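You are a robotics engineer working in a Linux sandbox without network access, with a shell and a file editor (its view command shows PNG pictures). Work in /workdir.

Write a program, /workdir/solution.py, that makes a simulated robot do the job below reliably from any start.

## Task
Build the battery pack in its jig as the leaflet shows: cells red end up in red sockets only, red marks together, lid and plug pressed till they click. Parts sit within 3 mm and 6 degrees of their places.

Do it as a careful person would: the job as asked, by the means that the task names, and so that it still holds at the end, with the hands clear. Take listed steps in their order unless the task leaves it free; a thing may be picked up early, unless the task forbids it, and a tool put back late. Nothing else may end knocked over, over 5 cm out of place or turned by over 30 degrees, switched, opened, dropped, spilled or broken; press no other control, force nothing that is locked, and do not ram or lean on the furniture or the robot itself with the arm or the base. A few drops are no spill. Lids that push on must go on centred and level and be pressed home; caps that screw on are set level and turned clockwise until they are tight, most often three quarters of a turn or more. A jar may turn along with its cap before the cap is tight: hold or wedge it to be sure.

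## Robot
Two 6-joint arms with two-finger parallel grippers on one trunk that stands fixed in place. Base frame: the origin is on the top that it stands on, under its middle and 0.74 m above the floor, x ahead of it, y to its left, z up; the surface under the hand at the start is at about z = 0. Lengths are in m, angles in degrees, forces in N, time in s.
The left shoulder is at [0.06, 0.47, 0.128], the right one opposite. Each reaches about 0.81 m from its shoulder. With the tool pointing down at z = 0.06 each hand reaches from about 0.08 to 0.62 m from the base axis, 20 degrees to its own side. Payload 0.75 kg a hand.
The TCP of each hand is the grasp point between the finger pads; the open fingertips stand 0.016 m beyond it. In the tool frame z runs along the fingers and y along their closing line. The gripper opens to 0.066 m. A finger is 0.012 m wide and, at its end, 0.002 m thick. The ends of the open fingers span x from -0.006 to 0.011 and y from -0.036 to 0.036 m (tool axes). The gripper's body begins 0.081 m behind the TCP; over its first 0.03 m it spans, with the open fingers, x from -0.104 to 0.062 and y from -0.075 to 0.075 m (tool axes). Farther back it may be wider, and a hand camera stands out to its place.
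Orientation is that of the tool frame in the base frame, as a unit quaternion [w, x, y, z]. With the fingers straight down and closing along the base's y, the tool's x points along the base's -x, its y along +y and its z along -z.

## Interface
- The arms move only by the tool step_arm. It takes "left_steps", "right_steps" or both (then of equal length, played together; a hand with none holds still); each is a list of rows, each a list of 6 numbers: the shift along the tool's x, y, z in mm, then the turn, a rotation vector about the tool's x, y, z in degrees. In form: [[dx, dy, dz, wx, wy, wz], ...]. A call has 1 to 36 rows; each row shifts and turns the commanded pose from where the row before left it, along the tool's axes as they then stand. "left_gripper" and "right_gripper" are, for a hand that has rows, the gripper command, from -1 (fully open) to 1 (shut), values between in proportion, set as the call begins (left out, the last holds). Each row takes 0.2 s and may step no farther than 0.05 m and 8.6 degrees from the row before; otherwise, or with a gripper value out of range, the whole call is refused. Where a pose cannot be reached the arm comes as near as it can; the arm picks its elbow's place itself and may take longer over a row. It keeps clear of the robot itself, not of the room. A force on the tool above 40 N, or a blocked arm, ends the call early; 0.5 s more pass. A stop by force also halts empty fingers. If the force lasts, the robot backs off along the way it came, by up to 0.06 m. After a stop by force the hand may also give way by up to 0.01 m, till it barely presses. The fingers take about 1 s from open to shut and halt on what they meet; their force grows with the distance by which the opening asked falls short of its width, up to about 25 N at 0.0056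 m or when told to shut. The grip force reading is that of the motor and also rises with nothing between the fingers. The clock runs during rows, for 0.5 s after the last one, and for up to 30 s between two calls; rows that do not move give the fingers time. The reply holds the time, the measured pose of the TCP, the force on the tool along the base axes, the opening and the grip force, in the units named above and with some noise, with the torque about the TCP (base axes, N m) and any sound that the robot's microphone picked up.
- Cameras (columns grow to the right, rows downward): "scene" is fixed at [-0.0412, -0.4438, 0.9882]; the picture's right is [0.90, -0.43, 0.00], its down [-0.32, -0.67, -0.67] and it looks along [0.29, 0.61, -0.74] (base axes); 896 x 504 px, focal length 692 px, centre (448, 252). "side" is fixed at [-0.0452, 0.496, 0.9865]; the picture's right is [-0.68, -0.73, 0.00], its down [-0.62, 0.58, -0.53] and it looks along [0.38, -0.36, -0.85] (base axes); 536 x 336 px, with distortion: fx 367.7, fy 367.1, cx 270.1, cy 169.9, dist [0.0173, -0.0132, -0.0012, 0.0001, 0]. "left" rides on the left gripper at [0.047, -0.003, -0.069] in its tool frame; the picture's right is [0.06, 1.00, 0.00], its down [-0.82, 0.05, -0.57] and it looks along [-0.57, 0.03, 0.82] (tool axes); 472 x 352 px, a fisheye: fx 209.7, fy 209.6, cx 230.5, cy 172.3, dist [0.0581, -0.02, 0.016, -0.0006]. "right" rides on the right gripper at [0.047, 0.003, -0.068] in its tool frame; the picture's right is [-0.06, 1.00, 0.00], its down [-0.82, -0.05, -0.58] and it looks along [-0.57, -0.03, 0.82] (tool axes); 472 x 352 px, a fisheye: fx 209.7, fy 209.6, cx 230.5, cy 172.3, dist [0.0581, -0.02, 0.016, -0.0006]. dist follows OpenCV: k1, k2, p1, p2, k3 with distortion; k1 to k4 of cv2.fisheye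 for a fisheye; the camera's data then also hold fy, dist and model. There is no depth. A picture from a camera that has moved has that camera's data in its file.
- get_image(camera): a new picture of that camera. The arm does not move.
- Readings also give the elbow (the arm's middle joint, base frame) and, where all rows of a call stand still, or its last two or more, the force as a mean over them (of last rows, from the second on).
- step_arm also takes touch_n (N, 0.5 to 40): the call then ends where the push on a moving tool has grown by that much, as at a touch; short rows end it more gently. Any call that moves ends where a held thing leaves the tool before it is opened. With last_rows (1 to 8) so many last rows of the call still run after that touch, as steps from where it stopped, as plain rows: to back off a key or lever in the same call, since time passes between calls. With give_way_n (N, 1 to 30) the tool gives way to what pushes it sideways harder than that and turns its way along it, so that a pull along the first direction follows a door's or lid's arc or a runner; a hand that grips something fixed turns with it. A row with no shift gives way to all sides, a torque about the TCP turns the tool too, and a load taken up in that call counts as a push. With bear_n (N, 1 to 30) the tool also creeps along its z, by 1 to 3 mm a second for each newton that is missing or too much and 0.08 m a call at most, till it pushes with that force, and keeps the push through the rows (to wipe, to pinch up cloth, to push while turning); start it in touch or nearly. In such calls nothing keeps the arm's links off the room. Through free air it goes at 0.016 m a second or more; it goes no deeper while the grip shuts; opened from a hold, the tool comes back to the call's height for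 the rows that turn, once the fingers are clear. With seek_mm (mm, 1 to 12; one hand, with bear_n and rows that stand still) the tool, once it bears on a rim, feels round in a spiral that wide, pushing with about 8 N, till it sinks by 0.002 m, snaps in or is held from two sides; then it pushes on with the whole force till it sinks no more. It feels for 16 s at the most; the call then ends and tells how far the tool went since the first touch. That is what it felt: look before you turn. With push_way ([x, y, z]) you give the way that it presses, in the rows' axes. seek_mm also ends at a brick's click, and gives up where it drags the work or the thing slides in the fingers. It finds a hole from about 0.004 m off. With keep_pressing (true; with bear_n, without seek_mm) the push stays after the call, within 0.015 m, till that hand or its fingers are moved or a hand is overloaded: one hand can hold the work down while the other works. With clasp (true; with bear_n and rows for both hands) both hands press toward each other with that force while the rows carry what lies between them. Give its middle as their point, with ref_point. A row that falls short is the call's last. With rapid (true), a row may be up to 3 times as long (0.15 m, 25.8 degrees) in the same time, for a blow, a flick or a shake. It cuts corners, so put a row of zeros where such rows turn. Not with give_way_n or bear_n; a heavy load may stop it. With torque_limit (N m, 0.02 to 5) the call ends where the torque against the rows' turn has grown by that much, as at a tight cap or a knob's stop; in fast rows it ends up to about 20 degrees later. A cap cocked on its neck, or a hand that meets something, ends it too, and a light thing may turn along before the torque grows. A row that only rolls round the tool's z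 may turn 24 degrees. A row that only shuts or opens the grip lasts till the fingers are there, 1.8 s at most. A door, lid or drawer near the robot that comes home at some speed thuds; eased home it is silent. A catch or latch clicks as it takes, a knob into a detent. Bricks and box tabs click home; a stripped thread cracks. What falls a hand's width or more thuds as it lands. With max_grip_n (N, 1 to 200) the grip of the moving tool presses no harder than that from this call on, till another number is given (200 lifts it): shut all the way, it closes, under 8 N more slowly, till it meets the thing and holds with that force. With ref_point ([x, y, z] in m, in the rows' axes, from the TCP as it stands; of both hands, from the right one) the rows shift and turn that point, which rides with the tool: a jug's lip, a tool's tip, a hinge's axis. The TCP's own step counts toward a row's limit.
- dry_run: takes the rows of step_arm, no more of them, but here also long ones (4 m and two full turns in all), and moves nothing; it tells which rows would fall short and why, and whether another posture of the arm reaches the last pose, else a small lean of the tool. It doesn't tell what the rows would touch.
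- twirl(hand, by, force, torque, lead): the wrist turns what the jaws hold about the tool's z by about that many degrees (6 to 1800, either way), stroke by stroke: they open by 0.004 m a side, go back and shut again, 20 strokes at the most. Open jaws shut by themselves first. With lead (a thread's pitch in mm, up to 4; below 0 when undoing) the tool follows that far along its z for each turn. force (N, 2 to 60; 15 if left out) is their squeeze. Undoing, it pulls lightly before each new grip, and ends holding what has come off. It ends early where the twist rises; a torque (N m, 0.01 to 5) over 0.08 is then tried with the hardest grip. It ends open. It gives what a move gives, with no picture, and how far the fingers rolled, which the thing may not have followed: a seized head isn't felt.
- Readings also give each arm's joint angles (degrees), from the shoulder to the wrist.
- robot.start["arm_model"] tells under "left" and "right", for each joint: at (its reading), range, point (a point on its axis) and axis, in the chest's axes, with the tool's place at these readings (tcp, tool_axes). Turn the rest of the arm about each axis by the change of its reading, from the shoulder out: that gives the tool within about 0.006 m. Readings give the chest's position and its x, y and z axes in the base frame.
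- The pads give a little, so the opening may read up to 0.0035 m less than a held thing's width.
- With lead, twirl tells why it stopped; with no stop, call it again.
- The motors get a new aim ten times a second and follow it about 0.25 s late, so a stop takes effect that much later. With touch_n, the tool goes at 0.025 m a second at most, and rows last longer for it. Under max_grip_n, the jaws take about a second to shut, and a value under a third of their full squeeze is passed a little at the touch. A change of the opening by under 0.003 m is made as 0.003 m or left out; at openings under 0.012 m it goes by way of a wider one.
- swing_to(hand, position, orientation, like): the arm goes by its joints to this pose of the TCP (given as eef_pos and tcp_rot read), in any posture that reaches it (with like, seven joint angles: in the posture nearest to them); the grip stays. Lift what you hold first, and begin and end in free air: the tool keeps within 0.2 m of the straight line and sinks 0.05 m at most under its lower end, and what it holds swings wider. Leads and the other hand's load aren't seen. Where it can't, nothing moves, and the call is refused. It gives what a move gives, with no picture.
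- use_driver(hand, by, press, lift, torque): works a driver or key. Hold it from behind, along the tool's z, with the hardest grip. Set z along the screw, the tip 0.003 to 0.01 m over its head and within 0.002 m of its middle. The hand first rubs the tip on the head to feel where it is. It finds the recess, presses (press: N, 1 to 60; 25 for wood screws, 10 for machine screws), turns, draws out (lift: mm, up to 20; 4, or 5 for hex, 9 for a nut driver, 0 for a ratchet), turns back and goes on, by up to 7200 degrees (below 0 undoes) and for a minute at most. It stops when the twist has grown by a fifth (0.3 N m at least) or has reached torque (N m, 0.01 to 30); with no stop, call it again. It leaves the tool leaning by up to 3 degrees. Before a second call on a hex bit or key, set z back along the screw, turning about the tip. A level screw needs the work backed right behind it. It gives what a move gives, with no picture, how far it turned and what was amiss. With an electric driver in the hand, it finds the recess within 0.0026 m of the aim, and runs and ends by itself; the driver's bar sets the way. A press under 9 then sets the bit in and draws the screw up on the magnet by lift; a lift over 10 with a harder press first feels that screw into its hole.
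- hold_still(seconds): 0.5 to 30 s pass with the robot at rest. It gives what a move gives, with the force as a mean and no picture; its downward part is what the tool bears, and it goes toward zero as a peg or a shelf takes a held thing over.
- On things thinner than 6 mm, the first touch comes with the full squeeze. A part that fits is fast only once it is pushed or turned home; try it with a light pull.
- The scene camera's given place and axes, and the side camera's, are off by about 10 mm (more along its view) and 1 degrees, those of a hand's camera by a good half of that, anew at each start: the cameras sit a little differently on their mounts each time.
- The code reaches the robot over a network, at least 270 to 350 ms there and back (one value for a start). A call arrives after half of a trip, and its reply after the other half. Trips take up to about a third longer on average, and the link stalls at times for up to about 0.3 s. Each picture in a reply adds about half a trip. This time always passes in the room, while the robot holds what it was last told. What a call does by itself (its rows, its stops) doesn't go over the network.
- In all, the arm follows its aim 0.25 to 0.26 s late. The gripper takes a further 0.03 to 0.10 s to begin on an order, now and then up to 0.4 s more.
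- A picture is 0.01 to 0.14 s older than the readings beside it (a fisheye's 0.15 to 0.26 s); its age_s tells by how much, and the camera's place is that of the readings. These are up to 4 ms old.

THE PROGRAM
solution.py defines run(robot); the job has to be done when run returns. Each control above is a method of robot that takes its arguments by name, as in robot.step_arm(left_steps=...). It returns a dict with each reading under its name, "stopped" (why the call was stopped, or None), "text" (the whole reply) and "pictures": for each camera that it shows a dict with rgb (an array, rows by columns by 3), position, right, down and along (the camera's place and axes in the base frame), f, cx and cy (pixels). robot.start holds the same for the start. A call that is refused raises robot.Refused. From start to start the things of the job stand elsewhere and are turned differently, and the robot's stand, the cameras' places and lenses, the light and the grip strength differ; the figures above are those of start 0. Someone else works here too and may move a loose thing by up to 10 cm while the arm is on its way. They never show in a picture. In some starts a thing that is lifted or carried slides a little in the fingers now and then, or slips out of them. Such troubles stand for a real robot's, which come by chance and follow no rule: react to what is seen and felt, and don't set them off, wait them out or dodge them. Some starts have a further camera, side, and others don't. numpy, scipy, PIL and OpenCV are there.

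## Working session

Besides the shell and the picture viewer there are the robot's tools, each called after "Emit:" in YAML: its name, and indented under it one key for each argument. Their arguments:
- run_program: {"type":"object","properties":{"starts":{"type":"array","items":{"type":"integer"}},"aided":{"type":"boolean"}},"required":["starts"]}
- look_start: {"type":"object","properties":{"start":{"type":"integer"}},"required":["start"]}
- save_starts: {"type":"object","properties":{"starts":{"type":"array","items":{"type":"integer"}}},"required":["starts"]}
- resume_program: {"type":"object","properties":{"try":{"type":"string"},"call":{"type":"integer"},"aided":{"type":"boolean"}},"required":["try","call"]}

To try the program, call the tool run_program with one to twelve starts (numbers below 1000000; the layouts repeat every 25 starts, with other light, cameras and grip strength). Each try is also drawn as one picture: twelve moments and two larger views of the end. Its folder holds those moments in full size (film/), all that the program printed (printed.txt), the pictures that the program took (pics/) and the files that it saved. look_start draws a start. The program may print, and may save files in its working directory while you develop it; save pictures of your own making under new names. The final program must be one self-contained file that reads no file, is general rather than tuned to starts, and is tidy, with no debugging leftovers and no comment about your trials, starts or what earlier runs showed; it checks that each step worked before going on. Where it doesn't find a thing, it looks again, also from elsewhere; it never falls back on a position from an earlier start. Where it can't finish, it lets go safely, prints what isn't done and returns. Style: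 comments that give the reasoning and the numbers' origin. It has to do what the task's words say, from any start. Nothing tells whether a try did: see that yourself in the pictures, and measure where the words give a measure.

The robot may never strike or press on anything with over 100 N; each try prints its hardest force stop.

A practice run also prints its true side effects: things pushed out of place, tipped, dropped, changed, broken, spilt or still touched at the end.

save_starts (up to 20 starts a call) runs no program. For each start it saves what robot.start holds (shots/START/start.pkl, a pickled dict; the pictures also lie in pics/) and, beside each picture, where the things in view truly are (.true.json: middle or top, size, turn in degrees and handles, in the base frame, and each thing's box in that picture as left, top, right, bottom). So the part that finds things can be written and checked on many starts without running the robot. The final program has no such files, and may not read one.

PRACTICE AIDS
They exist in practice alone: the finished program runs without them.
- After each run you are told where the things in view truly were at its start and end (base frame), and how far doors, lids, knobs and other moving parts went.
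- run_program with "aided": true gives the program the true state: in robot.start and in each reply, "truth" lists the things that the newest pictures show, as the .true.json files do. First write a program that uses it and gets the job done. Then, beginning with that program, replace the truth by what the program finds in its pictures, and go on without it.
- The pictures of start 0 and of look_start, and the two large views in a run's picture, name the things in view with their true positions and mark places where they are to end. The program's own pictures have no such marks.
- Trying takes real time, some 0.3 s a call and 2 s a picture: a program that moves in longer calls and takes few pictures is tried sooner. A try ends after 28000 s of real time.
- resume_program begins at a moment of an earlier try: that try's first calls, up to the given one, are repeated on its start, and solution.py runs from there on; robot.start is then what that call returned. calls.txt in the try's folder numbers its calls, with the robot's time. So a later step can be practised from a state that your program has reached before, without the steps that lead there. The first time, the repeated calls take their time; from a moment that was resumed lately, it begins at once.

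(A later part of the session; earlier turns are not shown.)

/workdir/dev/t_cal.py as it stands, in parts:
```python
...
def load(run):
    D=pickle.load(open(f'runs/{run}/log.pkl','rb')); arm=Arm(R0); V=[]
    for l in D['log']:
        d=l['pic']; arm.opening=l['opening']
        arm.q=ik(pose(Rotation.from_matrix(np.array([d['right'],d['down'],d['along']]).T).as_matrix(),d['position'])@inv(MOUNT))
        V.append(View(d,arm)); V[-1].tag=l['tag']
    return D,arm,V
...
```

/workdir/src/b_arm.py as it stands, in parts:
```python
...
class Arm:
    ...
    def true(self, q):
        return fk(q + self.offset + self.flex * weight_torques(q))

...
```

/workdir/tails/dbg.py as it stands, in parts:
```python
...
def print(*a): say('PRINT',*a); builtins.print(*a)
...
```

```bash
cd /workdir && cat tails/dbg.py build.py dev/summ.py dev/show.py; for s in 2 4; do tail -30 runs/016_start$s/log.txt | grep -v "^   fit" | cut -c1-220; done
```

```text
import pickle,time,traceback,builtins
np.set_printoptions(precision=1,suppress=True,linewidth=200)
U6=np.r_[[1e3]*3,[57.3]*3]
LOGF=open('log.txt','w'); PICS=[]; JOB=[]; TRUTH=[]
def say(*a): builtins.print(*a,file=LOGF); LOGF.flush()
def print(*a): say('PRINT',*a); builtins.print(*a)
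def wrapm(cls,name,before=None,after=None):
    f=getattr(cls,name)
    def g(self,*a,**k):
        s=before(self,*a,**k) if before else None
        r=f(self,*a,**k)
        if after: after(self,r,s,*a,**k)
        return r
    setattr(cls,name,g)
def _fit(self,f,s,thing,views,*a):
    T=thing.T; say(f'   fit {thing.name}{"(held)" if thing is self.held else ""} pic{len(PICS)-1} q{f.quality:.2f} n{f.count}',np.r_[f.T[:3,3]-T[:3,3],log6(f.T@inv(T))[3:]]*U6,'at',f.T[:3,3]*1e3)
    nm=lambda t: t.name if t.name!='pack' else t.shape.solids
    for v in views:
        L=PICS[v.index]['fits']; old=[x for x in L if x[3]==thing.name]
        if not old or old[0][4]<f.quality:
            L[:]=[x for x in L if x[3]!=thing.name]+[(nm(thing),f.T,[(nm(t),t.T) for t in self.things if t is not thing and norm(t.middle-thing.middle)<.15],thing.name,f.quality)]
wrapm(Job,'fit',after=_fit)
wrapm(Job,'look',after=lambda self,v,s:setattr(v,'index',len(PICS)-1))
wrapm(Arm,'snap',after=lambda self,d,s:PICS.append(dict(pic=d,q=self.q.copy(),opening=self.opening,fits=[],t=self.reply['time'])))
def offs():
    j=JOB[0]; self=j.arm
    if j.held and j.jig and getattr(j,'step',None) and j.step.name==j.held.name and norm((self.tool@j.in_hand-j.jig.T)[:2,3])<.05:
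        T=self.tool@j.in_hand; S=j.host.T@j.step.seats[0]; foot={'cell':-.035*(2*j.step.red_up-1),'plug':-.015}.get(j.step.name,0)
        return np.r_[(apply(T,Z*foot)-apply(S,Z*foot))*1e3,np.cross(S[:3,2],T[:3,2])[:2]*57.3,((heading(T)-heading(S)+np.pi/2)%np.pi*57.3-90)*(j.step.name!='cell')]
    return ''
def _line(self,ok,s,T,step=.02,touching=False):
    import sys
    if sys._getframe(2).f_code.co_name=='feel_in': say('  line',s,'->',offs(),'F',self.reply['left_ft_force'])
wrapm(Arm,'line',before=lambda *a,**k:offs(),after=_line)
def _call(self,ok,s,rows,**o):
    r=self.reply; j=JOB[0]
    odd=[l[:150] for l in r['text'].split('\n') if l and not l.startswith(('time','left_','right_','chest','left joints','stopped'))]
    if not ok or (o and 'left_gripper' not in o) or odd:
        e=offs()
        say(f'  call t{r["time"]}',{k:v for k,v in o.items() if k!='push_way'},(r['stopped'] or '')[:110],odd or '','open',r['left_opening'],'F',r['left_ft_force'],e)
wrapm(Arm,'call',after=_call)
wrapm(Job,'__init__',before=lambda self,robot:JOB.append(self))
wrapm(Job,'mount',before=lambda self,st:(setattr(self,'step',st),say('STEP',st.label,'t',self.arm.reply['time'])))
wrapm(Job,'pick',before=lambda self,t,g:say(' PICK',t.name,t.middle*1e3,'firm' if g.firm else 'FETCH',g.width,g.opening,'tilt',round(np.arccos(-(t.T@g.T)[2,2])/DEG),'cost',round(g.cost+strain(t.T@g.T,TRAVEL,g.opening,self.obstacles(t)),1),'q',(ik(t.T@g.T)/DEG).round()))
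wrapm(Job,'set_down',before=lambda self,*a:self.held,after=lambda self,r,t,*a:say(' SETDOWN',t.name,t.middle*1e3))
wrapm(Job,'survey',after=lambda self,r,s,v:say(' SURVEY pic',len(PICS)-1,'; '.join(f"{t.name}{'' if t.name!='cell' else round(t.T[2,2])} {(t.middle*1e3).round().astype(int)}" for t in self.things+self.fixed[2:])))
wrapm(Job,'inspect',after=lambda self,r,s,st:say(' INSPECT',r[0],r[1] and (r[1].T-self.host.T@st.seats[0])[:3,3]*1e3))
_run=run
def run(robot):
    t0=time.process_time()
    try: _run(robot)
    except Exception: say(traceback.format_exc()); builtins.print('CRASH')
    job=JOB[0]; a=job.arm; say('END t',a.reply['time'],'cpu',round(time.process_time()-t0))
    pickle.dump(dict(pics=PICS,cal=(a.mount,a.offset,a.flex),table=job.table,things=[(t.name,t.T) for t in job.things+job.fixed]),open('log.pkl','wb'))
import sys,glob
parts=[open(f).read().strip('\n') for f in sorted(glob.glob('/workdir/src/[a-z]_*.py'))]
if len(sys.argv)>1 and sys.argv[1]=='lib':
    open('/workdir/dev/lib.py','w').write('\n\n\n'.join(parts)+'\n'); sys.exit()
open('/workdir/dev/lib.py','w').write('\n\n\n'.join(parts)+'\n')
parts+=[open('/workdir/tails/'+f+'.py').read().strip('\n') for f in sys.argv[1:]]
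open('/workdir/solution.py','w').write('\n\n\n'.join(parts)+'\n')
"""python dev/summ.py NNN : one compact line per try"""
import sys,glob,re
for d in sorted(glob.glob(f'/workdir/runs/{sys.argv[1]}*'),key=lambda d:int(d.split('start')[1])):
    try: L=open(d+'/log.txt').read().split('\n')
    except: print(d,'no log'); continue
    out=[]; n=0; sk=0; cur='pre'
    def flush():
        if cur!='pre' or notes: out.append(f"{cur}:{n}{'s'*sk}"+(''.join(notes)))
    notes=[]
    for l in L:
        if l.startswith('STEP'): flush(); cur=l.split(' t ')[0][5:].replace('cell ','c'); n=0; sk=0; notes=[]
        elif l.startswith('  line'):
            m=re.findall(r'\[([^\]]*)\]',l)
            if len(m)==3:
                a,b=float(m[0].split()[2]),float(m[1].split()[2]); rim={'base':8.5,'lid':7.5,'plug':7.3}.get(cur,22)
                if a>rim and b<a-.5: n+=1
        elif 'seek_mm' in l: sk+=1
        elif 'FETCH' in l: notes.append('(F'+l.split()[1][:2]+')')
        elif l.startswith('PRINT') and 'built' not in l: notes.append('<'+l[6:].split(': ',1)[1][:45]+'>')
        elif 'Traceback' in l: notes.append('CRASH')
        elif 'heard' in l and 'snap' not in l: notes.append('{'+l.split('heard: ')[1][:8].strip("']")+'}')
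        elif 'INSPECT False' in l: notes.append('!')
    flush(); print(d.split('_')[1],'BUILT' if any('built' in l for l in L) else 'FAILED',' '.join(out),[l for l in L if l.startswith('END')])
"""python dev/show.py RUN pic,pic,... [scale] [cols] [crop]  -> /tmp/s.png with the logged fits drawn"""
from t_cal import *
SH=dict(jig=JIG,base=BASE,casing=CASING,lid=LID,cell=CELL,plug=PLUG); SH['cell stand']=CELL_STAND; SH['plug stand']=PLUG_STAND
def loadrun(run):
    import glob
    D=pickle.load(open(glob.glob(f'/workdir/runs/{run}*/log.pkl')[0],'rb')); arm=Arm(R0); arm.mount,arm.offset,arm.flex=D['cal']
    def view(i):
        p=D['pics'][i]; arm.q=p['q']; arm.opening=p['opening']; return View(p['pic'],arm)
    return D,arm,view
def shp(s): return SH[s] if isinstance(s,str) else Shape(s)
if __name__=='__main__':
    D,arm,view=loadrun(sys.argv[1]); sc=float(sys.argv[3]) if len(sys.argv)>3 else 1.5; cols=int(sys.argv[4]) if len(sys.argv)>4 else 2; crop=int(sys.argv[5]) if len(sys.argv)>5 else None
    ims=[]
    for i in map(int,sys.argv[2].split(',')):
        im=draw(view(i),[(shp(n),T,[(shp(m),U) for m,U in o]) for n,T,o,*_ in D['pics'][i]['fits']],sc=sc,crop=crop).copy()
        cv2.putText(im,str(i),(5,20),0,.7,(255,255,0),2); ims.append(im)
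    while len(ims)%cols: ims.append(ims[0]*0)
    cv2.imwrite('/tmp/s.png',np.vstack([np.hstack(ims[k:k+cols]) for k in range(0,len(ims),cols)])[...,::-1])
    self.insert(step)
    ~~~~~~~~~~~^^^^^^
  File "solution.py", line 1319, in insert
    if arm.lower(self.over(seat, step.rim + 3)) and self.feel_in(step, seat):
                                                    ~~~~~~~~~~~~^^^^^^^^^^^^
  File "solution.py", line 1339, in feel_in
    self.line_up(start, 0.5 * MM)
    ~~~~~~~~~~~~^^^^^^^^^^^^^^^^^
  File "solution.py", line 1305, in line_up
    self.arm.settle(T, apply(inv(T), foot), close)
    ~~~~~~~~~~~~~~~^^^^^^^^^^^^^^^^^^^^^^^^^^^^^^^
  File "solution.py", line 287, in settle
    self.play([aim, aim])
    ~~~~~~~~~^^^^^^^^^^^^
  File "solution.py", line 218, in play
    if not self.call(rows, **options):
           ~~~~~~~~~^^^^^^^^^^^^^^^^^
  File "solution.py", line 1466, in g
    r=f(self,*a,**k)
  File "solution.py", line 209, in call
    self.take(self.robot.step_arm(left_steps=rows, **options))
              ~~~~~~~~~~~~~~~~~~~^^^^^^^^^^^^^^^^^^^^^^^^^^^^
           ~~~~~~~~~~~~^^
Refused: row 1 steps farther than a row can; nothing moved

END t 519.2 cpu 19
    self.insert(step)
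    ~~~~~~~~~~~^^^^^^
  File "solution.py", line 1319, in insert
    if arm.lower(self.over(seat, step.rim + 3)) and self.feel_in(step, seat):
                                                    ~~~~~~~~~~~~^^^^^^^^^^^^
  File "solution.py", line 1339, in feel_in
    self.line_up(start, 0.5 * MM)
    ~~~~~~~~~~~~^^^^^^^^^^^^^^^^^
  File "solution.py", line 1305, in line_up
    self.arm.settle(T, apply(inv(T), foot), close)
    ~~~~~~~~~~~~~~~^^^^^^^^^^^^^^^^^^^^^^^^^^^^^^^
  File "solution.py", line 287, in settle
    self.play([aim, aim])
    ~~~~~~~~~^^^^^^^^^^^^
  File "solution.py", line 218, in play
    if not self.call(rows, **options):
           ~~~~~~~~~^^^^^^^^^^^^^^^^^
  File "solution.py", line 1466, in g
    r=f(self,*a,**k)
  File "solution.py", line 209, in call
    self.take(self.robot.step_arm(left_steps=rows, **options))
              ~~~~~~~~~~~~~~~~~~~^^^^^^^^^^^^^^^^^^^^^^^^^^^^
           ~~~~~~~~~~~~^^
Refused: row 1 steps farther than a row can; nothing moved

END t 495.3 cpu 15
```

```bash
cd /workdir && python dev/summ.py 016; for s in 2 4; do echo == $s; grep -v "^   fit" runs/016_start$s/log.txt | grep -B14 Traceback | cut -c1-200; done
```

```text
start0 FAILED base:1 c1:1 c2:1 c3:1 c4:1 c5:1 c6:1 casing:1 lid:1(Fli) plug:2s!!<the plug is not where it was>!<no plug is to be seen>!<no plug is to be seen>!<no plug is to be seen>!<the plug could not be put in. Not done: plug.> ['END t 1120.0 cpu 28']
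start1 BUILT base:1 c1:1 c2:1 c3:1 c4:1 c5:1 c6:1 casing:1 lid:1(Fli) plug:1s ['END t 760.8 cpu 20']
start2 FAILED base:1 c1:1 c2:1 c3:1 c4:0<the held thing left the tool>!<the held thing left the tool>!CRASH ['END t 519.2 cpu 19']
start3 FAILED base:1<the base is not where it was>! c1:1 c2:1 c3:1 c4:1 c5:1 c6:1 casing:1<the held thing left the tool>! lid:2 plug:2s(Fpl)!!<no plug is to be seen>!<no plug is to be seen>!<no plug is to be seen>!<no plug is to be seen>!<the plug could not be put in. Not done: plug.> ['END t 1117.1 cpu 34']
start4 FAILED base:1 c1:1 c2:1 c3:1 c4:1 c5:1 c6:0CRASH ['END t 495.3 cpu 15']
start5 BUILT base:1 c1:1 c2:1 c3:1 c4:2 c5:1 c6:1 casing:1(Fca) lid:1 plug:1s ['END t 854.2 cpu 21']
== 2
  line [ 0.4  0.5 16.6 -0.  -0.2  0. ] -> [ 0.9  0.  13.5 -0.  -0.2  0. ] F [1.2, -0.5, 2.0]
 INSPECT True [ 0.  -0.4 -0.2]
STEP cell 4 t 340.0
 PICK cell [351.3 367.4  40.4] firm 21 40 tilt 0 cost 0.0 q [-20.  -1. 121.   0.  60.  -5.]
  call t358.6 {} stopped in row 7 (left hand): the held thing left the tool; the commanded pose is now the measured one  open 0.0 F [1.7, 0.0, 0.9] 
PRINT cell 4: the held thing left the tool
 INSPECT False None
 SURVEY pic 59 jig [362 216   8]; pack [362 217  52]; cell stand [351 391  12]; plug stand [486 376   7]; casing [488 -18  35]; lid [372  29  11]; cell1 [175 225  35]; cell-1 [351 367  40]; cell-1 [40
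 PICK cell [351.4 367.3  40.1] firm 21 40 tilt 0 cost 0.0 q [-19.  -1. 121.   0.  60.  -5.]
  call t423.6 {} stopped in row 8 (left hand): the held thing left the tool; the commanded pose is now the measured one  open 0.0 F [2.4, -1.8, 2.2] 
PRINT cell 4: the held thing left the tool
 INSPECT False None
 SURVEY pic 72 jig [362 216   8]; pack [362 217  52]; cell stand [351 391  12]; plug stand [486 376   7]; casing [488 -18  35]; lid [372  29  11]; cell1 [175 225  35]; cell-1 [352 367  40]; cell-1 [40
 PICK cell [351.6 367.1  40.1] firm 21 40 tilt 0 cost 0.0 q [-20.  -1. 121.   0.  60.  -5.]
Traceback (most recent call last):
== 4
  line [ 0.2  0.7 15.5 -0.  -0.1  0. ] -> [ 0.1  0.7 13.2 -0.1 -0.2  0. ] F [-0.2, -0.3, 2.7]
 INSPECT True [ 0.5 -0.5  0.9]
STEP cell 4 t 328.0
 PICK cell [387.1 426.5  40.8] firm 21 40 tilt 0 cost 0.1 q [ -8.   2. 117.   0.  61.   7.]
  line [ 0.2 -0.2 24.6  0.2  0.1  0. ] -> [-1.2  0.2 15.9 -0.3  0.   0. ] F [0.8, -0.7, 2.1]
  line [-1.2  0.2 15.9 -0.3  0.   0. ] -> [-1.7  0.2 13.4 -0.5  0.1  0. ] F [0.7, 0.1, 1.6]
 INSPECT True [-0.3 -0.4  1.5]
STEP cell 5 t 390.5
 PICK cell [338.  409.6  40.1] firm 21 40 tilt 0 cost 0.3 q [-13.  -6. 126.   0.  59.  17.]
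  line [-0.2  0.  24.8 -0.2 -0.1  0. ] -> [-0.3  0.4 15.1 -0.2 -0.   0. ] F [0.4, -0.1, 2.4]
  line [-0.3  0.4 15.1 -0.2 -0.   0. ] -> [-0.1  0.5 12.4 -0.2 -0.   0. ] F [0.5, -0.5, 2.8]
 INSPECT True [-0.1 -0.8  2.2]
STEP cell 6 t 446.6
 PICK cell [353.8 364.6  40.8] firm 21 40 tilt 0 cost 0.1 q [-20.  -1. 121.   0.  60.  -5.]
Traceback (most recent call last):
```

```bash
cd /workdir && for s in 0 1 2 3; do echo == $s; awk '/STEP base/,/STEP cell 1/' runs/016_start$s/log.txt | tail -22 | cut -c1-190; done
```

```text
== 0
STEP base t 51.0
 PICK base [216.5 140.4  43.6] firm 51.7 66 tilt 0 cost 0.2 q [-65.  13. 113.  -0.  54.  24.]
   fit base pic15 q0.84 n507 [ 0.2 -0.1 -0.3 -0.1  0.1  0.1] at [216.4 140.4  -0.5]
   fit base pic16 q0.78 n705 [ 0.3 -0.1  0.5  0.2 -0.2  0.1] at [216.7 140.3  -0. ]
   fit base(held) pic17 q0.66 n741 [ 0.1  0.5 -0.1 -0.  -0.1  0.3] at [218.1 140.6  28.4]
   fit base(held) pic17 q0.67 n745 [ 0.2  0.5 -0.2 -0.1 -0.2  0.3] at [218.1 140.6  28.3]
   fit base(held) pic18 q0.63 n737 [-0.3 -0.4 -0.1  0.   0.2  0.1] at [359.5 212.4 102.7]
   fit base(held) pic18 q0.63 n746 [-0.3 -0.4 -0.3  0.4  0.2  0.1] at [359.6 212.4 102.6]
   fit jig pic18 q1.00 n97 [ 0.3 -0.5  0.  -0.   0.  -0.3] at [361.6 212.1   0. ]
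   fit base(held) pic19 q0.66 n736 [-0.3 -0.6  0.   0.2  0.1  0.1] at [360.4 211.7  19.1]
   fit base(held) pic19 q0.65 n742 [-0.3 -0.6 -0.   0.3  0.2  0.1] at [360.4 211.7  19.1]
   fit jig pic19 q1.00 n139 [-0.3  0.6  0.  -0.   0.   0.2] at [361.3 212.7   0. ]
  line [ 0.2 -0.  11.3  0.2 -0.2  0.1] -> [-0.6 -0.6  2.1  0.1  0.4  0.1] F [0.6, -1.2, 1.9]
  line [-0.6 -0.6  2.1  0.1  0.4  0.1] -> [-0.  -0.8 -0.2 -0.1  0.1  0.1] F [0.6, 0.4, 10.4]
   fit base(held) pic20 q0.63 n738 [-0.3 -1.2  0.1 -0.2  0.2  0.2] at [361.2 211.1   7.9]
   fit base(held) pic20 q0.64 n740 [-0.4 -1.3  0.3 -0.2  0.3  0.2] at [361.1 211.    8.1]
   fit jig pic22 q0.63 n793 [ 0.  -0.1  0.  -0.  -0.   0.1] at [361.3 212.6   0. ]
   fit base pic22 q0.62 n869 [-0.8  0.1  0.1  0.8  1.7  0. ] at [360.5 212.8   8.1]
   fit base pic22 q0.61 n868 [-0.9  0.2 -4.2  0.9  1.9  0. ] at [360.4 212.8   8.1]
   fit base pic22 q0.63 n872 [-0.7  0.4 -8.2  1.2  1.4  0. ] at [360.6 213.    8.4]
 INSPECT True [-0.7  0.4  0.3]
STEP cell 1 t 145.9
== 1
STEP base t 48.9
 PICK base [278.1  55.3  43.4] firm 51.7 66 tilt 0 cost 0.4 q [-62.  30.  86.   0.  65. -47.]
   fit base pic15 q0.89 n507 [-0.2 -0.2  0.8 -0.4  0.1 -0.1] at [278.   55.2   0.4]
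   fit base pic16 q0.77 n739 [-0.1  0.6  0.3  0.3  0.   0.1] at [277.9  55.8   0.7]
   fit base(held) pic17 q0.67 n711 [ 0.2  0.3 -0.2 -0.1 -0.1  0. ] at [277.6  56.   30. ]
   fit base(held) pic17 q0.70 n710 [ 0.2  0.1 -0.3 -0.3 -0.2 -0.1] at [277.6  55.9  29.9]
   fit base(held) pic18 q0.63 n714 [-0.3  0.1 -0.3  0.1 -0.   0. ] at [300.9 212.6 102. ]
   fit base(held) pic18 q0.63 n714 [-0.2  0.2 -0.5  0.1 -0.1  0.1] at [300.9 212.6 101.9]
   fit jig pic18 q1.00 n63 [-0.2 -0.1  0.  -0.  -0.   0.1] at [301.7 212.4   0. ]
   fit base(held) pic19 q0.65 n706 [-0.4 -0.6  0.   0.3  0.   0.1] at [300.  211.8  19.8]
   fit base(held) pic19 q0.65 n716 [-0.3 -0.6 -0.   0.1 -0.1  0. ] at [300.  211.8  19.7]
   fit jig pic19 q1.00 n141 [-0.5  0.6  0.1 -0.  -0.  -0.2] at [301.2 212.9   0.1]
  line [-0.3 -0.2 11.1  0.3  0.2  0.2] -> [ 0.2 -0.7  3.1  0.1 -0.1  0. ] F [0.0, -1.6, 2.9]
  line [ 0.2 -0.7  3.1  0.1 -0.1  0. ] -> [ 0.2 -0.7  0.1  0.1 -0.1  0. ] F [-0.9, -1.8, 10.4]
   fit base(held) pic20 q0.64 n706 [-0.3  0.  -0.1  0.2 -0.1 -0. ] at [301.4 213.    8.2]
   fit base(held) pic20 q0.65 n709 [-0.2  0.  -0.2  0.3 -0.2 -0.1] at [301.5 213.    8.1]
   fit jig pic22 q0.65 n797 [ 0.6 -0.4  0.1 -0.  -0.   0.1] at [301.8 212.6   0.1]
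   fit base pic22 q0.68 n879 [-0.6  1.   0.9  1.1  1.1 -0.2] at [301.3 213.6   9. ]
   fit base pic22 q0.69 n894 [-0.6  1.  -3.2  1.1  1.1 -0.1] at [301.2 213.6   9.1]
   fit base pic22 q0.68 n895 [-0.7  1.1 -7.4  1.2  1.3 -0.1] at [301.1 213.6   9.2]
 INSPECT True [-0.6  1.   1. ]
STEP cell 1 t 131.1
== 2
STEP base t 50.8
 PICK base [258.6  60.9  43.8] firm 51.7 66 tilt 0 cost 0.4 q [-64.  27.  90.  -0.  63. -43.]
   fit base pic15 q0.86 n581 [-0.2  0.   0.7  0.1 -0.1 -0. ] at [258.2  60.6   0.7]
   fit base pic16 q0.65 n839 [ 0.2  0.1  0.3 -0.1  0.3 -0.2] at [258.4  60.8   1. ]
   fit base(held) pic17 q0.51 n713 [ 0.3 -0.2  0.1 -0.3  0.1 -0. ] at [259.3  62.3  27.9]
   fit base(held) pic17 q0.53 n712 [ 0.5 -0.4  0.1 -0.7  0.2 -0.1] at [259.5  62.1  27.9]
   fit base(held) pic18 q0.54 n723 [ 0.1  0.4  0.2 -0.2 -0.5 -0.2] at [363.4 217.5 100.6]
   fit base(held) pic18 q0.54 n720 [ 0.1  0.5  0.2 -0.2 -0.5 -0.2] at [363.4 217.5 100.6]
   fit jig pic18 q0.00 n0 [0. 0. 0. 0. 0. 0.] at [361.6 216.    0. ]
   fit base(held) pic19 q0.57 n721 [ 0.1  0.5  0.1 -0.  -0.4 -0.1] at [361.5 216.6  18.5]
   fit base(held) pic19 q0.57 n719 [ 0.   0.5  0.1 -0.  -0.4 -0.1] at [361.5 216.6  18.5]
   fit jig pic19 q1.00 n124 [-0.2  0.5  0.1 -0.  -0.  -0.2] at [361.4 216.5   0.1]
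  line [ 0.1  0.1 10.4  0.4 -0.2  0.2] -> [ 1.1 -0.9  2.2 -0.  -0.  -0. ] F [1.5, -1.2, 2.3]
  line [ 1.1 -0.9  2.2 -0.  -0.  -0. ] -> [ 1.  -1.   0.2 -0.1  0.1 -0. ] F [-5.0, 3.3, 10.9]
   fit base(held) pic20 q0.57 n722 [ 0.   0.4  0.1 -0.2 -0.4 -0.1] at [362.1 215.5   8.1]
   fit base(held) pic20 q0.57 n722 [ 0.   0.4  0.1 -0.2 -0.4 -0.1] at [362.1 215.5   8.1]
   fit jig pic22 q0.63 n785 [ 0.3 -0.4  0.1 -0.  -0.   0.2] at [361.7 216.2   0.1]
   fit base pic22 q0.70 n912 [ 0.6  0.4  1.2  1.2 -0.1  0.2] at [362.3 216.6   9.3]
   fit base pic22 q0.70 n912 [ 0.7  0.7 -2.9  1.7 -0.3  0.2] at [362.4 216.8   9.5]
   fit base pic22 q0.70 n913 [ 0.5  0.7 -6.9  1.7 -0.1  0.3] at [362.2 216.9   9.7]
 INSPECT True [0.7 0.7 1.4]
STEP cell 1 t 133.9
== 3
 SURVEY pic 26 jig [364 217   8]; cell stand [328 392  12]; plug stand [487 379   8]; base [155 -61  43]; casing [231 179  36]; lid [466  20  10]; cell1 [514 324  37]; cell1 [202 322  35]; c
 PICK base [155.  -61.2  43.1] firm 51.7 66 tilt 0 cost 0.3 q [-80.  44.  60.  -0.  76. -40.]
   fit base pic27 q0.88 n499 [-0.2  0.6  1.   0.2  0.4  0.1] at [154.7 -60.7   0.3]
   fit base pic28 q0.66 n727 [ 0.  -0.   0.2 -0.1 -0.3 -0. ] at [154.7 -60.7   0.5]
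   fit base(held) pic29 q0.56 n756 [ 0.1  0.1  0.  -0.  -0.2  0.2] at [155.4 -60.1  27.1]
   fit base(held) pic29 q0.56 n756 [ 0.1  0.1  0.  -0.  -0.2  0.2] at [155.4 -60.1  27.1]
   fit base(held) pic30 q0.53 n753 [ 0.3 -0.2 -0.1 -0.2 -0.3  0.2] at [363.6 218.5 100.1]
   fit base(held) pic30 q0.53 n752 [ 0.3 -0.2 -0.2 -0.2 -0.3  0.2] at [363.6 218.5 100.1]
   fit jig pic30 q0.00 n0 [0. 0. 0. 0. 0. 0.] at [363.5 216.9   0. ]
   fit base(held) pic31 q0.52 n752 [ 0.3 -0.2 -0.2 -0.2 -0.2  0.2] at [362.2 217.4  18.6]
   fit base(held) pic31 q0.52 n754 [ 0.3 -0.2 -0.2 -0.2 -0.2  0.2] at [362.2 217.4  18.6]
   fit jig pic31 q1.00 n120 [ 0.5 -0.4  0.1  0.1 -0.   0.1] at [364.1 216.5   0.1]
  line [-1.   0.8 11.7 -0.2 -0.2  0.1] -> [-0.1  0.5  2.3 -0.  -0.   0.1] F [1.5, 0.1, 1.8]
  line [-0.1  0.5  2.3 -0.  -0.   0.1] -> [-0.1  0.5 -0.1 -0.1 -0.1  0.1] F [-1.2, 1.6, 12.8]
   fit base(held) pic32 q0.51 n758 [ 0.1  0.4  0.1 -0.4 -0.   0.1] at [363.4 217.2   8.3]
   fit base(held) pic32 q0.50 n752 [ 0.1  0.2  0.  -0.2 -0.   0.1] at [363.4 217.    8.2]
   fit jig pic34 q0.63 n748 [-0.5  0.9  0.1 -0.  -0.  -0. ] at [363.5 217.4   0.1]
   fit base pic34 q0.77 n850 [-1.2  0.2  1.8  1.1  0.9  0.3] at [362.4 217.6   9.9]
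   fit base pic34 q0.73 n883 [-1.4  0.3 -2.3  1.4  1.3  0.3] at [362.1 217.7  10. ]
   fit base pic34 q0.73 n893 [-1.4  0.3 -6.5  1.5  1.4  0.2] at [362.1 217.7  10.1]
 INSPECT True [-1.2  0.2  1.8]
STEP cell 1 t 170.1
```

```bash
cd /workdir && ls runs/016_start0 shots/0 shots/0/pics; python - <<'E'
import json,glob
for s in range(0,40):
    zs={}
    for f in glob.glob(f'/workdir/shots/{s}/pics/*.true.json'):
        d=json.load(open(f))
        d=d if isinstance(d,list) else d.get('things',d)
        for t in d:
            zs[t['name']]=t
    if s==0: print(list(zs.values())[0])
    print(s,{k:(v.get('middle') or v.get('top'))[2] for k,v in zs.items() if k in('jig','base','casing','lid')})
E
```

```text
runs/016_start0:
calls.txt
film
film.png
log.pkl
log.txt
pics
printed.txt
solution.py

shots/0:
pics
start.pkl

shots/0/pics:
000_left.json
000_left.png
000_left.true.json
000_right.json
000_right.png
000_right.true.json
000_scene.json
000_scene.png
000_scene.true.json
000_side.json
000_side.png
000_side.true.json
{'name': 'pack base', 'centre': [0.215, 0.142, 0.043], 'size': [0.108, 0.059, 0.086], 'yaw': 91.0, 'tilt': 0, 'foot_top_z': [0.0, 0.086], 'box': [-13, -6, 78, 71]}
0 {}
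1 {}
2 {}
3 {}
4 {}
5 {}
6 {}
7 {}
8 {}
9 {}
10 {}
11 {}
12 {}
13 {}
14 {}
15 {}
16 {}
17 {}
18 {}
19 {}
20 {}
21 {}
22 {}
23 {}
24 {}
25 {}
26 {}
27 {}
28 {}
29 {}
30 {}
31 {}
32 {}
33 {}
34 {}
35 {}
36 {}
37 {}
38 {}
39 {}
```

```bash
cd /workdir && python - <<'E'
import json,glob
for s in range(0,25):
    zs={}
    for f in glob.glob(f'/workdir/shots/{s}/pics/*.true.json'):
        d=json.load(open(f))
        d=d if isinstance(d,list) else d.get('things',d)
        for t in d:
            zs[t['name']]=t
    if s==0: print(list(zs))
    print(s,{k:(v.get('foot_top_z'),v['centre'][:2] if 'jig' in k else '') for k,v in zs.items() if any(x in k for x in('jig','base'))})
E
cat runs/016_start0/printed.txt | head; tail -3 runs/016_start0/calls.txt
```

```text
['pack base', 'pack cell', 'pack casing', 'contact lid', 'safety plug', 'cell stand', 'motor arm', 'leaflet']
0 {'pack base': ([0.0, 0.086], '')}
1 {'pack base': ([0.0, 0.086], '')}
2 {'pack base': ([0.0, 0.086], '')}
3 {'pack base': ([0.0, 0.086], '')}
4 {'pack base': ([0.0, 0.086], '')}
5 {'pack base': ([0.0, 0.086], '')}
6 {'pack base': ([0.0, 0.086], '')}
7 {'pack base': ([0.0, 0.086], '')}
8 {'pack base': ([0.0, 0.086], '')}
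9 {'pack base': ([0.0, 0.086], '')}
10 {'pack base': ([0.0, 0.086], '')}
11 {'pack base': ([0.0, 0.086], '')}
12 {'pack base': ([0.0, 0.086], '')}
13 {'pack base': ([0.0, 0.086], '')}
14 {'pack base': ([0.0, 0.086], '')}
15 {'pack base': ([0.0, 0.086], '')}
16 {'pack base': ([0.0, 0.086], '')}
17 {'pack base': ([0.0, 0.086], '')}
18 {'pack base': ([0.0, 0.086], '')}
19 {'pack base': ([0.0, 0.086], '')}
20 {'pack base': ([0.0, 0.086], '')}
21 {'pack base': ([0.0, 0.086], '')}
22 {'pack base': ([0.0, 0.086], '')}
23 {'pack base': ([0.0, 0.086], '')}
24 {'pack base': ([0.0, 0.086], '')}
plug: the plug is not where it was
plug: no plug is to be seen
plug: no plug is to be seen
plug: no plug is to be seen
Stopped: the plug could not be put in. Not done: plug.
649 1117.3 s get_image
650 1120.0 s step_arm
651 1120.4 s get_image
```

View /workdir/runs/016_start2/film.png

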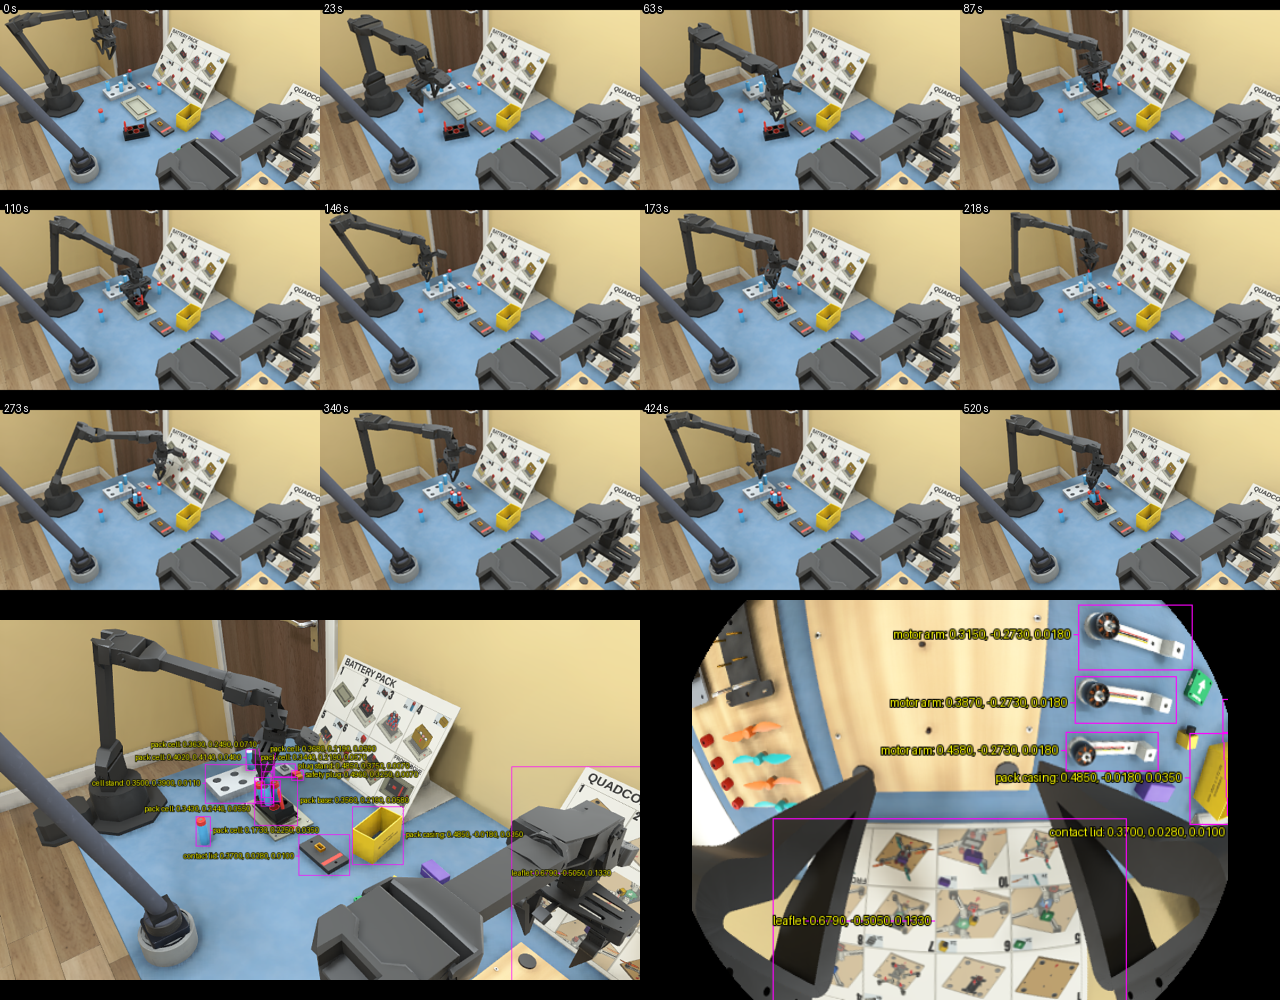

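```bash
cd /workdir && grep -B22 Traceback runs/016_start2/log.txt | cut -c1-170; echo; grep -B14 Traceback runs/016_start4/log.txt | cut -c1-170; echo; awk '/STEP lid/,0' runs/016_start0/log.txt | grep -v "(held)" | head -60 | cut -c1-190
```

```text
   fit cell pic73 q0.87 n98 [ 0.3  0.4  0.1 -0.2  0.1  0. ] at [351.9 367.6  40.1]
   fit cell pic74 q0.86 n102 [-0.  -0.3  0.1  0.   0.   0. ] at [351.9 367.2  40.2]
   fit cell(held) pic75 q0.59 n123 [-0.2 -0.1 -0.  -0.3  0.4  0. ] at [350.7 368.5  68.3]
   fit cell(held) pic75 q0.59 n121 [-0.2 -0.2 -0.3 -0.5  0.6  0. ] at [350.7 368.4  68. ]
   fit cell(held) pic76 q0.50 n119 [-0.5  0.4 -0.1 -0.7  0.2 -0. ] at [374.3 242.9 139.5]
   fit cell(held) pic76 q0.55 n120 [-0.4  0.3 -1.3 -0.4  0.4 -0. ] at [374.4 242.7 138.3]
   fit pack pic76 q0.66 n398 [-0.3 -0.2  0.   0.1  0.  -0. ] at [361.9 216.5   8. ]
   fit cell(held) pic77 q0.43 n108 [-0.4  0.3 -0.  -0.8 -0.2 -0. ] at [374.3 242.2  76.2]
   fit cell(held) pic77 q0.47 n108 [ 0.2  0.2 -3.1  0.3 -0.   0. ] at [374.9 242.1  73.1]
   fit cell pic77 q0.08 n181 [-2.4  1.4 -0.8 -2.1 -2.1  0.9] at [391.1 223.6 103.5]
   fit cell pic77 q0.04 n152 [-0.3  1.  -0.  -0.2  0.7 -2.4] at [392.8 223.9  97.1]
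   fit cell pic77 q0.12 n112 [1.3 1.9 0.6 4.5 3.3 1.5] at [392.6 226.8  90.9]
   fit cell pic77 q0.21 n100 [-1.4  1.   0.5  1.4  2.9 -1. ] at [386.9 229.   85. ]
   fit cell pic77 q0.47 n79 [ 3.2 -2.9 -6.4  0.8  1.1 -0.1] at [387.6 229.2  73.6]
   fit cell pic77 q0.46 n98 [-1.9  3.  -5.1  7.8  6.5  0.4] at [377.8 239.8  72.1]
   fit cell pic77 q0.35 n84 [-2.1  0.2  0.8 -4.3 -2.1  0.3] at [367.5 247.1  77.8]
   fit cell pic77 q0.20 n146 [-2.7 -0.1  1.7 -6.4 -3.9  1. ] at [362.  251.6  81.4]
   fit cell pic77 q0.13 n171 [ 2.2 -3.7  0.2 -0.4 -0.8 -0.3] at [362.8 252.1  84.2]
   fit cell pic77 q0.09 n171 [ 3.2 -2.  -2.   1.6 -2.9 -5.4] at [360.6 256.9  87.7]
   fit cell pic77 q0.11 n113 [ 0.1 -0.9 -1.4  1.9  0.9 -2.7] at [355.4 259.8  95. ]
   fit cell pic77 q0.17 n96 [-2.3 -3.  -1.   2.1  2.   7.1] at [352.2 258.4 102.5]
   fit pack pic77 q0.55 n424 [0.2 0.  0.  0.  0.  0.2] at [362.2 216.6   8. ]
Traceback (most recent call last):

   fit cell(held) pic67 q0.46 n89 [-0.1  0.6  0.8 -0.   0.2  0. ] at [375.  195.7  75.8]
   fit cell pic67 q0.12 n152 [-0.7  1.  -1.1 -2.5 -0.7 -2.1] at [381.5 170.9 102.8]
   fit cell pic67 q0.12 n137 [-1.9  1.3 -0.5 -0.6 -0.7  2.1] at [380.1 171.8  96.3]
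   fit cell pic67 q0.11 n109 [-0.  -2.3  1.3  4.4  0.3  1.5] at [381.3 170.5  91.3]
   fit cell pic67 q0.19 n96 [ 0.4 -2.3  0.7  2.9  0.7  0.1] at [380.6 174.4  84.7]
   fit cell pic67 q0.55 n66 [ 1.  -3.5 -4.4  2.8  1.1 -0.2] at [379.8 178.6  75. ]
   fit cell pic67 q0.39 n98 [ 0.9 -0.  -1.9  4.1  0.4  0.2] at [377.9 188.3  74.4]
   fit cell pic67 q0.38 n66 [-2.6 -0.6 -0.8 -4.9  2.8  1. ] at [370.7 201.4  74.9]
   fit cell pic67 q0.27 n86 [-3.4  1.1 -1.5 -4.   0.8  1.1] at [368.  209.6  76.6]
   fit cell pic67 q0.24 n87 [-4.1  3.8 -3.6 -2.8  0.8  1.5] at [365.7 218.   78.5]
   fit cell pic67 q0.14 n91 [-0.1  1.2  0.8  0.6 -3.  -5.5] at [368.5 219.9  88.4]
   fit cell pic67 q0.09 n143 [ 1.2  1.3 -1.4 -0.8 -2.7 -9. ] at [369.  223.   92.7]
   fit cell pic67 q0.16 n115 [-1.   3.5  0.6  6.2  1.6 -4.3] at [366.4 226.4 101.8]
   fit pack pic67 q0.60 n595 [-0.2 -0.1 -0.  -0.   0.  -0.1] at [363.2 220.4   8. ]
Traceback (most recent call last):

STEP lid t 636.3
 PICK lid [487.4 -30.2   9.9] FETCH 22.7 39 tilt 30 cost 10.1 q [ -45.   50.   53.  -21.   53. -137.]
   fit lid pic79 q0.98 n241 [-0.5 -0.   0.3 -0.1 -0.2  0.3] at [486.9 -30.1  -0.4]
   fit lid pic80 q0.94 n320 [-0.4 -0.   0.  -0.  -0.2 -0. ] at [486.6 -30.2  -0.3]
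 SETDOWN lid [360.1  41.1  10.7]
 PICK lid [360.1  41.1  10.7] firm 58.8 66 tilt 0 cost 0.6 q [-55.  41.  68.   0.  71.  65.]
   fit lid pic83 q0.93 n301 [-0.2  0.4  0.   0.6 -0.2 -0.1] at [359.8  41.5   0. ]
   fit lid pic84 q0.94 n442 [ 0.3 -0.3 -0.1 -0.1  0.4 -0.1] at [360.1  41.2  -0.1]
   fit pack pic86 q0.00 n0 [0. 0. 0. 0. 0. 0.] at [360.6 211.8   8. ]
   fit pack pic87 q0.00 n0 [0. 0. 0. 0. 0. 0.] at [360.6 211.8   8. ]
  line [-0.2  0.8  9.2  0.2  0.2 -0.1] -> [-0.2  0.4  3.4  0.2  0.  -0. ] F [1.9, -0.3, 2.0]
  line [-0.2  0.4  3.4  0.2  0.  -0. ] -> [ 0.2  0.1  1.2  0.1 -0.2 -0. ] F [-0.7, 0.5, 6.7]
  call t751.5 {'left_gripper': -1.0}  ['heard: snap'] open 0.066 F [0.1, 0.7, 0.6] 
   fit pack pic90 q0.07 n1333 [-2.2  0.4 -0.  -0.  -0.  -0.1] at [358.4 212.2   8. ]
   fit lid pic90 q0.91 n600 [ 0.6 -0.2  0.5  0.2 -0.1  0.1] at [361.3 211.6  86.5]
   fit lid pic90 q0.91 n603 [ 0.6 -0.2 -3.2  0.2 -0.1  0.1] at [361.3 211.6  86.5]
   fit lid pic90 q0.91 n605 [ 0.6 -0.2 -6.9  0.2 -0.   0.1] at [361.2 211.6  86.6]
 INSPECT True [ 0.6 -0.2  0.6]
STEP plug t 766.1
 PICK plug [451.3 502.    7.2] firm 21.6 40 tilt 32 cost 2.0 q [-12.  27. 100.  30.  70.  48.]
   fit plug pic91 q1.00 n49 [-0.2 -0.1  0.2 -0.  -0.   0.1] at [451.1 502.    7.4]
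   fit plug pic92 q0.99 n76 [ 0.3 -0.3  0.3 -0.1 -0.  -0.4] at [451.4 501.7   7.6]
   fit pack pic94 q0.34 n624 [ 0.1  0.1  1.4 -0.3 -0.5  0.1] at [360.7 211.9   9.4]
   fit pack pic95 q0.30 n607 [-0.3  0.1  1.3 -0.2 -0.5  0.2] at [360.3 211.9   9.3]
  line [-0.1  0.2  9.6  0.2  0.3 -0.2] -> [ 2.3  0.4  7.   0.2 -0.5  0.2] F [-2.4, 2.9, 12.3]
  call t821.5 {'bear_n': 18, 'seek_mm': 2} stopped in row 3 (left hand): it sank and bears again, or is held from two sides; the commanded pose is now th ['the left tool went since the first
   fit pack pic97 q0.66 n595 [ 1.6 -0.   0.  -0.   0.  -0. ] at [362.2 211.7   8. ]
   fit plug pic97 q0.56 n79 [-0.4 -0.3  0.2  0.4 -0.6 -0.3] at [361.9 223.4 113.9]
   fit plug pic97 q0.64 n78 [-0.7  0.1 -1.8  0.7 -0.9 -0.2] at [361.6 223.8 115.5]
   fit plug pic97 q0.70 n80 [-1.5  0.6 -2.  -0.  -1.1 -0.6] at [360.8 224.2 118.9]
 INSPECT False [-1.5  0.6  5.3]
 SURVEY pic 106 jig [361 213   8]; pack [362 212  58]; cell stand [278 378  12]; plug stand [487 372   7]; leaflet [677 214 128]
 PICK plug [360.8 224.2 118.9] firm 21.6 40 tilt 46 cost 1.7 q [-59.  -5. 128.  58.  46.  84.]
   fit plug pic107 q0.69 n77 [ 0.4  0.  -1.3  0.1  0.3 -0.2] at [361.2 224.2 117.6]
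   fit plug pic108 q0.95 n63 [ 0.4 -0.4 -0.1 -0.  -0.1  0.3] at [361.6 223.9 117.5]
   fit pack pic110 q0.11 n179 [ 0.9  0.1  0.2 -0.   0.4 -0.1] at [363.1 211.8   8.2]
   fit pack pic111 q0.29 n199 [ 0.7 -1.4  1.1  0.3  0.2 -0.2] at [363.  210.4   9.1]
  line [ 0.  -0.3  9.8  0.2 -0.  -0.2] -> [ 4.4  2.   9.2 -0.1 -1.  -0.1] F [0.0, 0.0, 9.9]
   fit pack pic113 q0.25 n598 [ 0.9 -0.2  0.  -0.   0.  -0.1] at [363.1 211.6   8. ]
   fit plug pic113 q0.27 n78 [ 0.7  0.6  2.  -0.6  0.4  0.3] at [362.9 224.2 115.6]
   fit plug pic113 q0.66 n99 [ 4.7  2.3  5.5  0.2  2.2 -0.6] at [366.9 225.9 122.8]
   fit plug pic113 q0.71 n97 [ 4.4  2.6  3.7 -1.   2.  -0.2] at [366.6 226.3 124.6]
 INSPECT False [ 4.4  2.6 11. ]
 SURVEY pic 122 jig [361 213   8]; pack [362 212  58]; cell stand [278 378  12]; plug stand [487 372   8]; leaflet [677 214 128]
 PICK plug [366.6 226.3 124.6] firm 21.6 40 tilt 43 cost 1.6 q [-56.  -6. 125.  51.  46. -87.]
   fit plug pic123 q0.22 n116 [-0.7 -0.1 -0.2 -0.2  0.2  1. ] at [366.  226.2 124.4]
PRINT plug: the plug is not where it was
   fit pack pic125 q0.23 n520 [ 0.6  0.1  0.  -0.   0.   0. ] at [362.9 211.9   8. ]
   fit plug pic125 q0.18 n44 [ 0.9 -0.   0.7 -0.1  0.6  0.3] at [363.1 223.6 114.3]
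   fit plug pic125 q0.16 n50 [ 0.4 -0.   0.3 -0.1  0.3  0.4] at [362.7 223.6 117.6]
   fit plug pic125 q0.13 n47 [ 2.1 -0.   1.6 -0.   0.1  0.1] at [364.4 223.6 122.5]
 INSPECT False None
 SURVEY pic 134 jig [361 213   8]; pack [362 212  58]; cell stand [278 378  12]; plug stand [486 372   8]; leaflet [677 214 128]
PRINT plug: no plug is to be seen
   fit pack pic136 q0.22 n603 [ 1.   0.1  0.  -0.   0.  -0. ] at [363.2 211.8   8. ]
   fit plug pic136 q0.14 n77 [ 1.   0.4  0.8 -0.3  0.6  0.7] at [363.2 224.  114.4]
   fit plug pic136 q0.11 n80 [ 0.5 -0.   0.4 -0.1  0.3  0.5] at [362.8 223.6 117.7]
   fit plug pic136 q0.09 n82 [ 2.2 -0.   1.4  0.  -0.1 -0.1] at [364.5 223.6 122.3]
 INSPECT False None
 SURVEY pic 145 jig [361 213   8]; pack [362 212  58]; cell stand [278 378  12]; plug stand [487 372   8]; leaflet [677 214 128]
```

```bash
cd /workdir && python dev/show.py 016_start2 75,76,77,70 1.6 2 && echo ok
```

```text
ok
```

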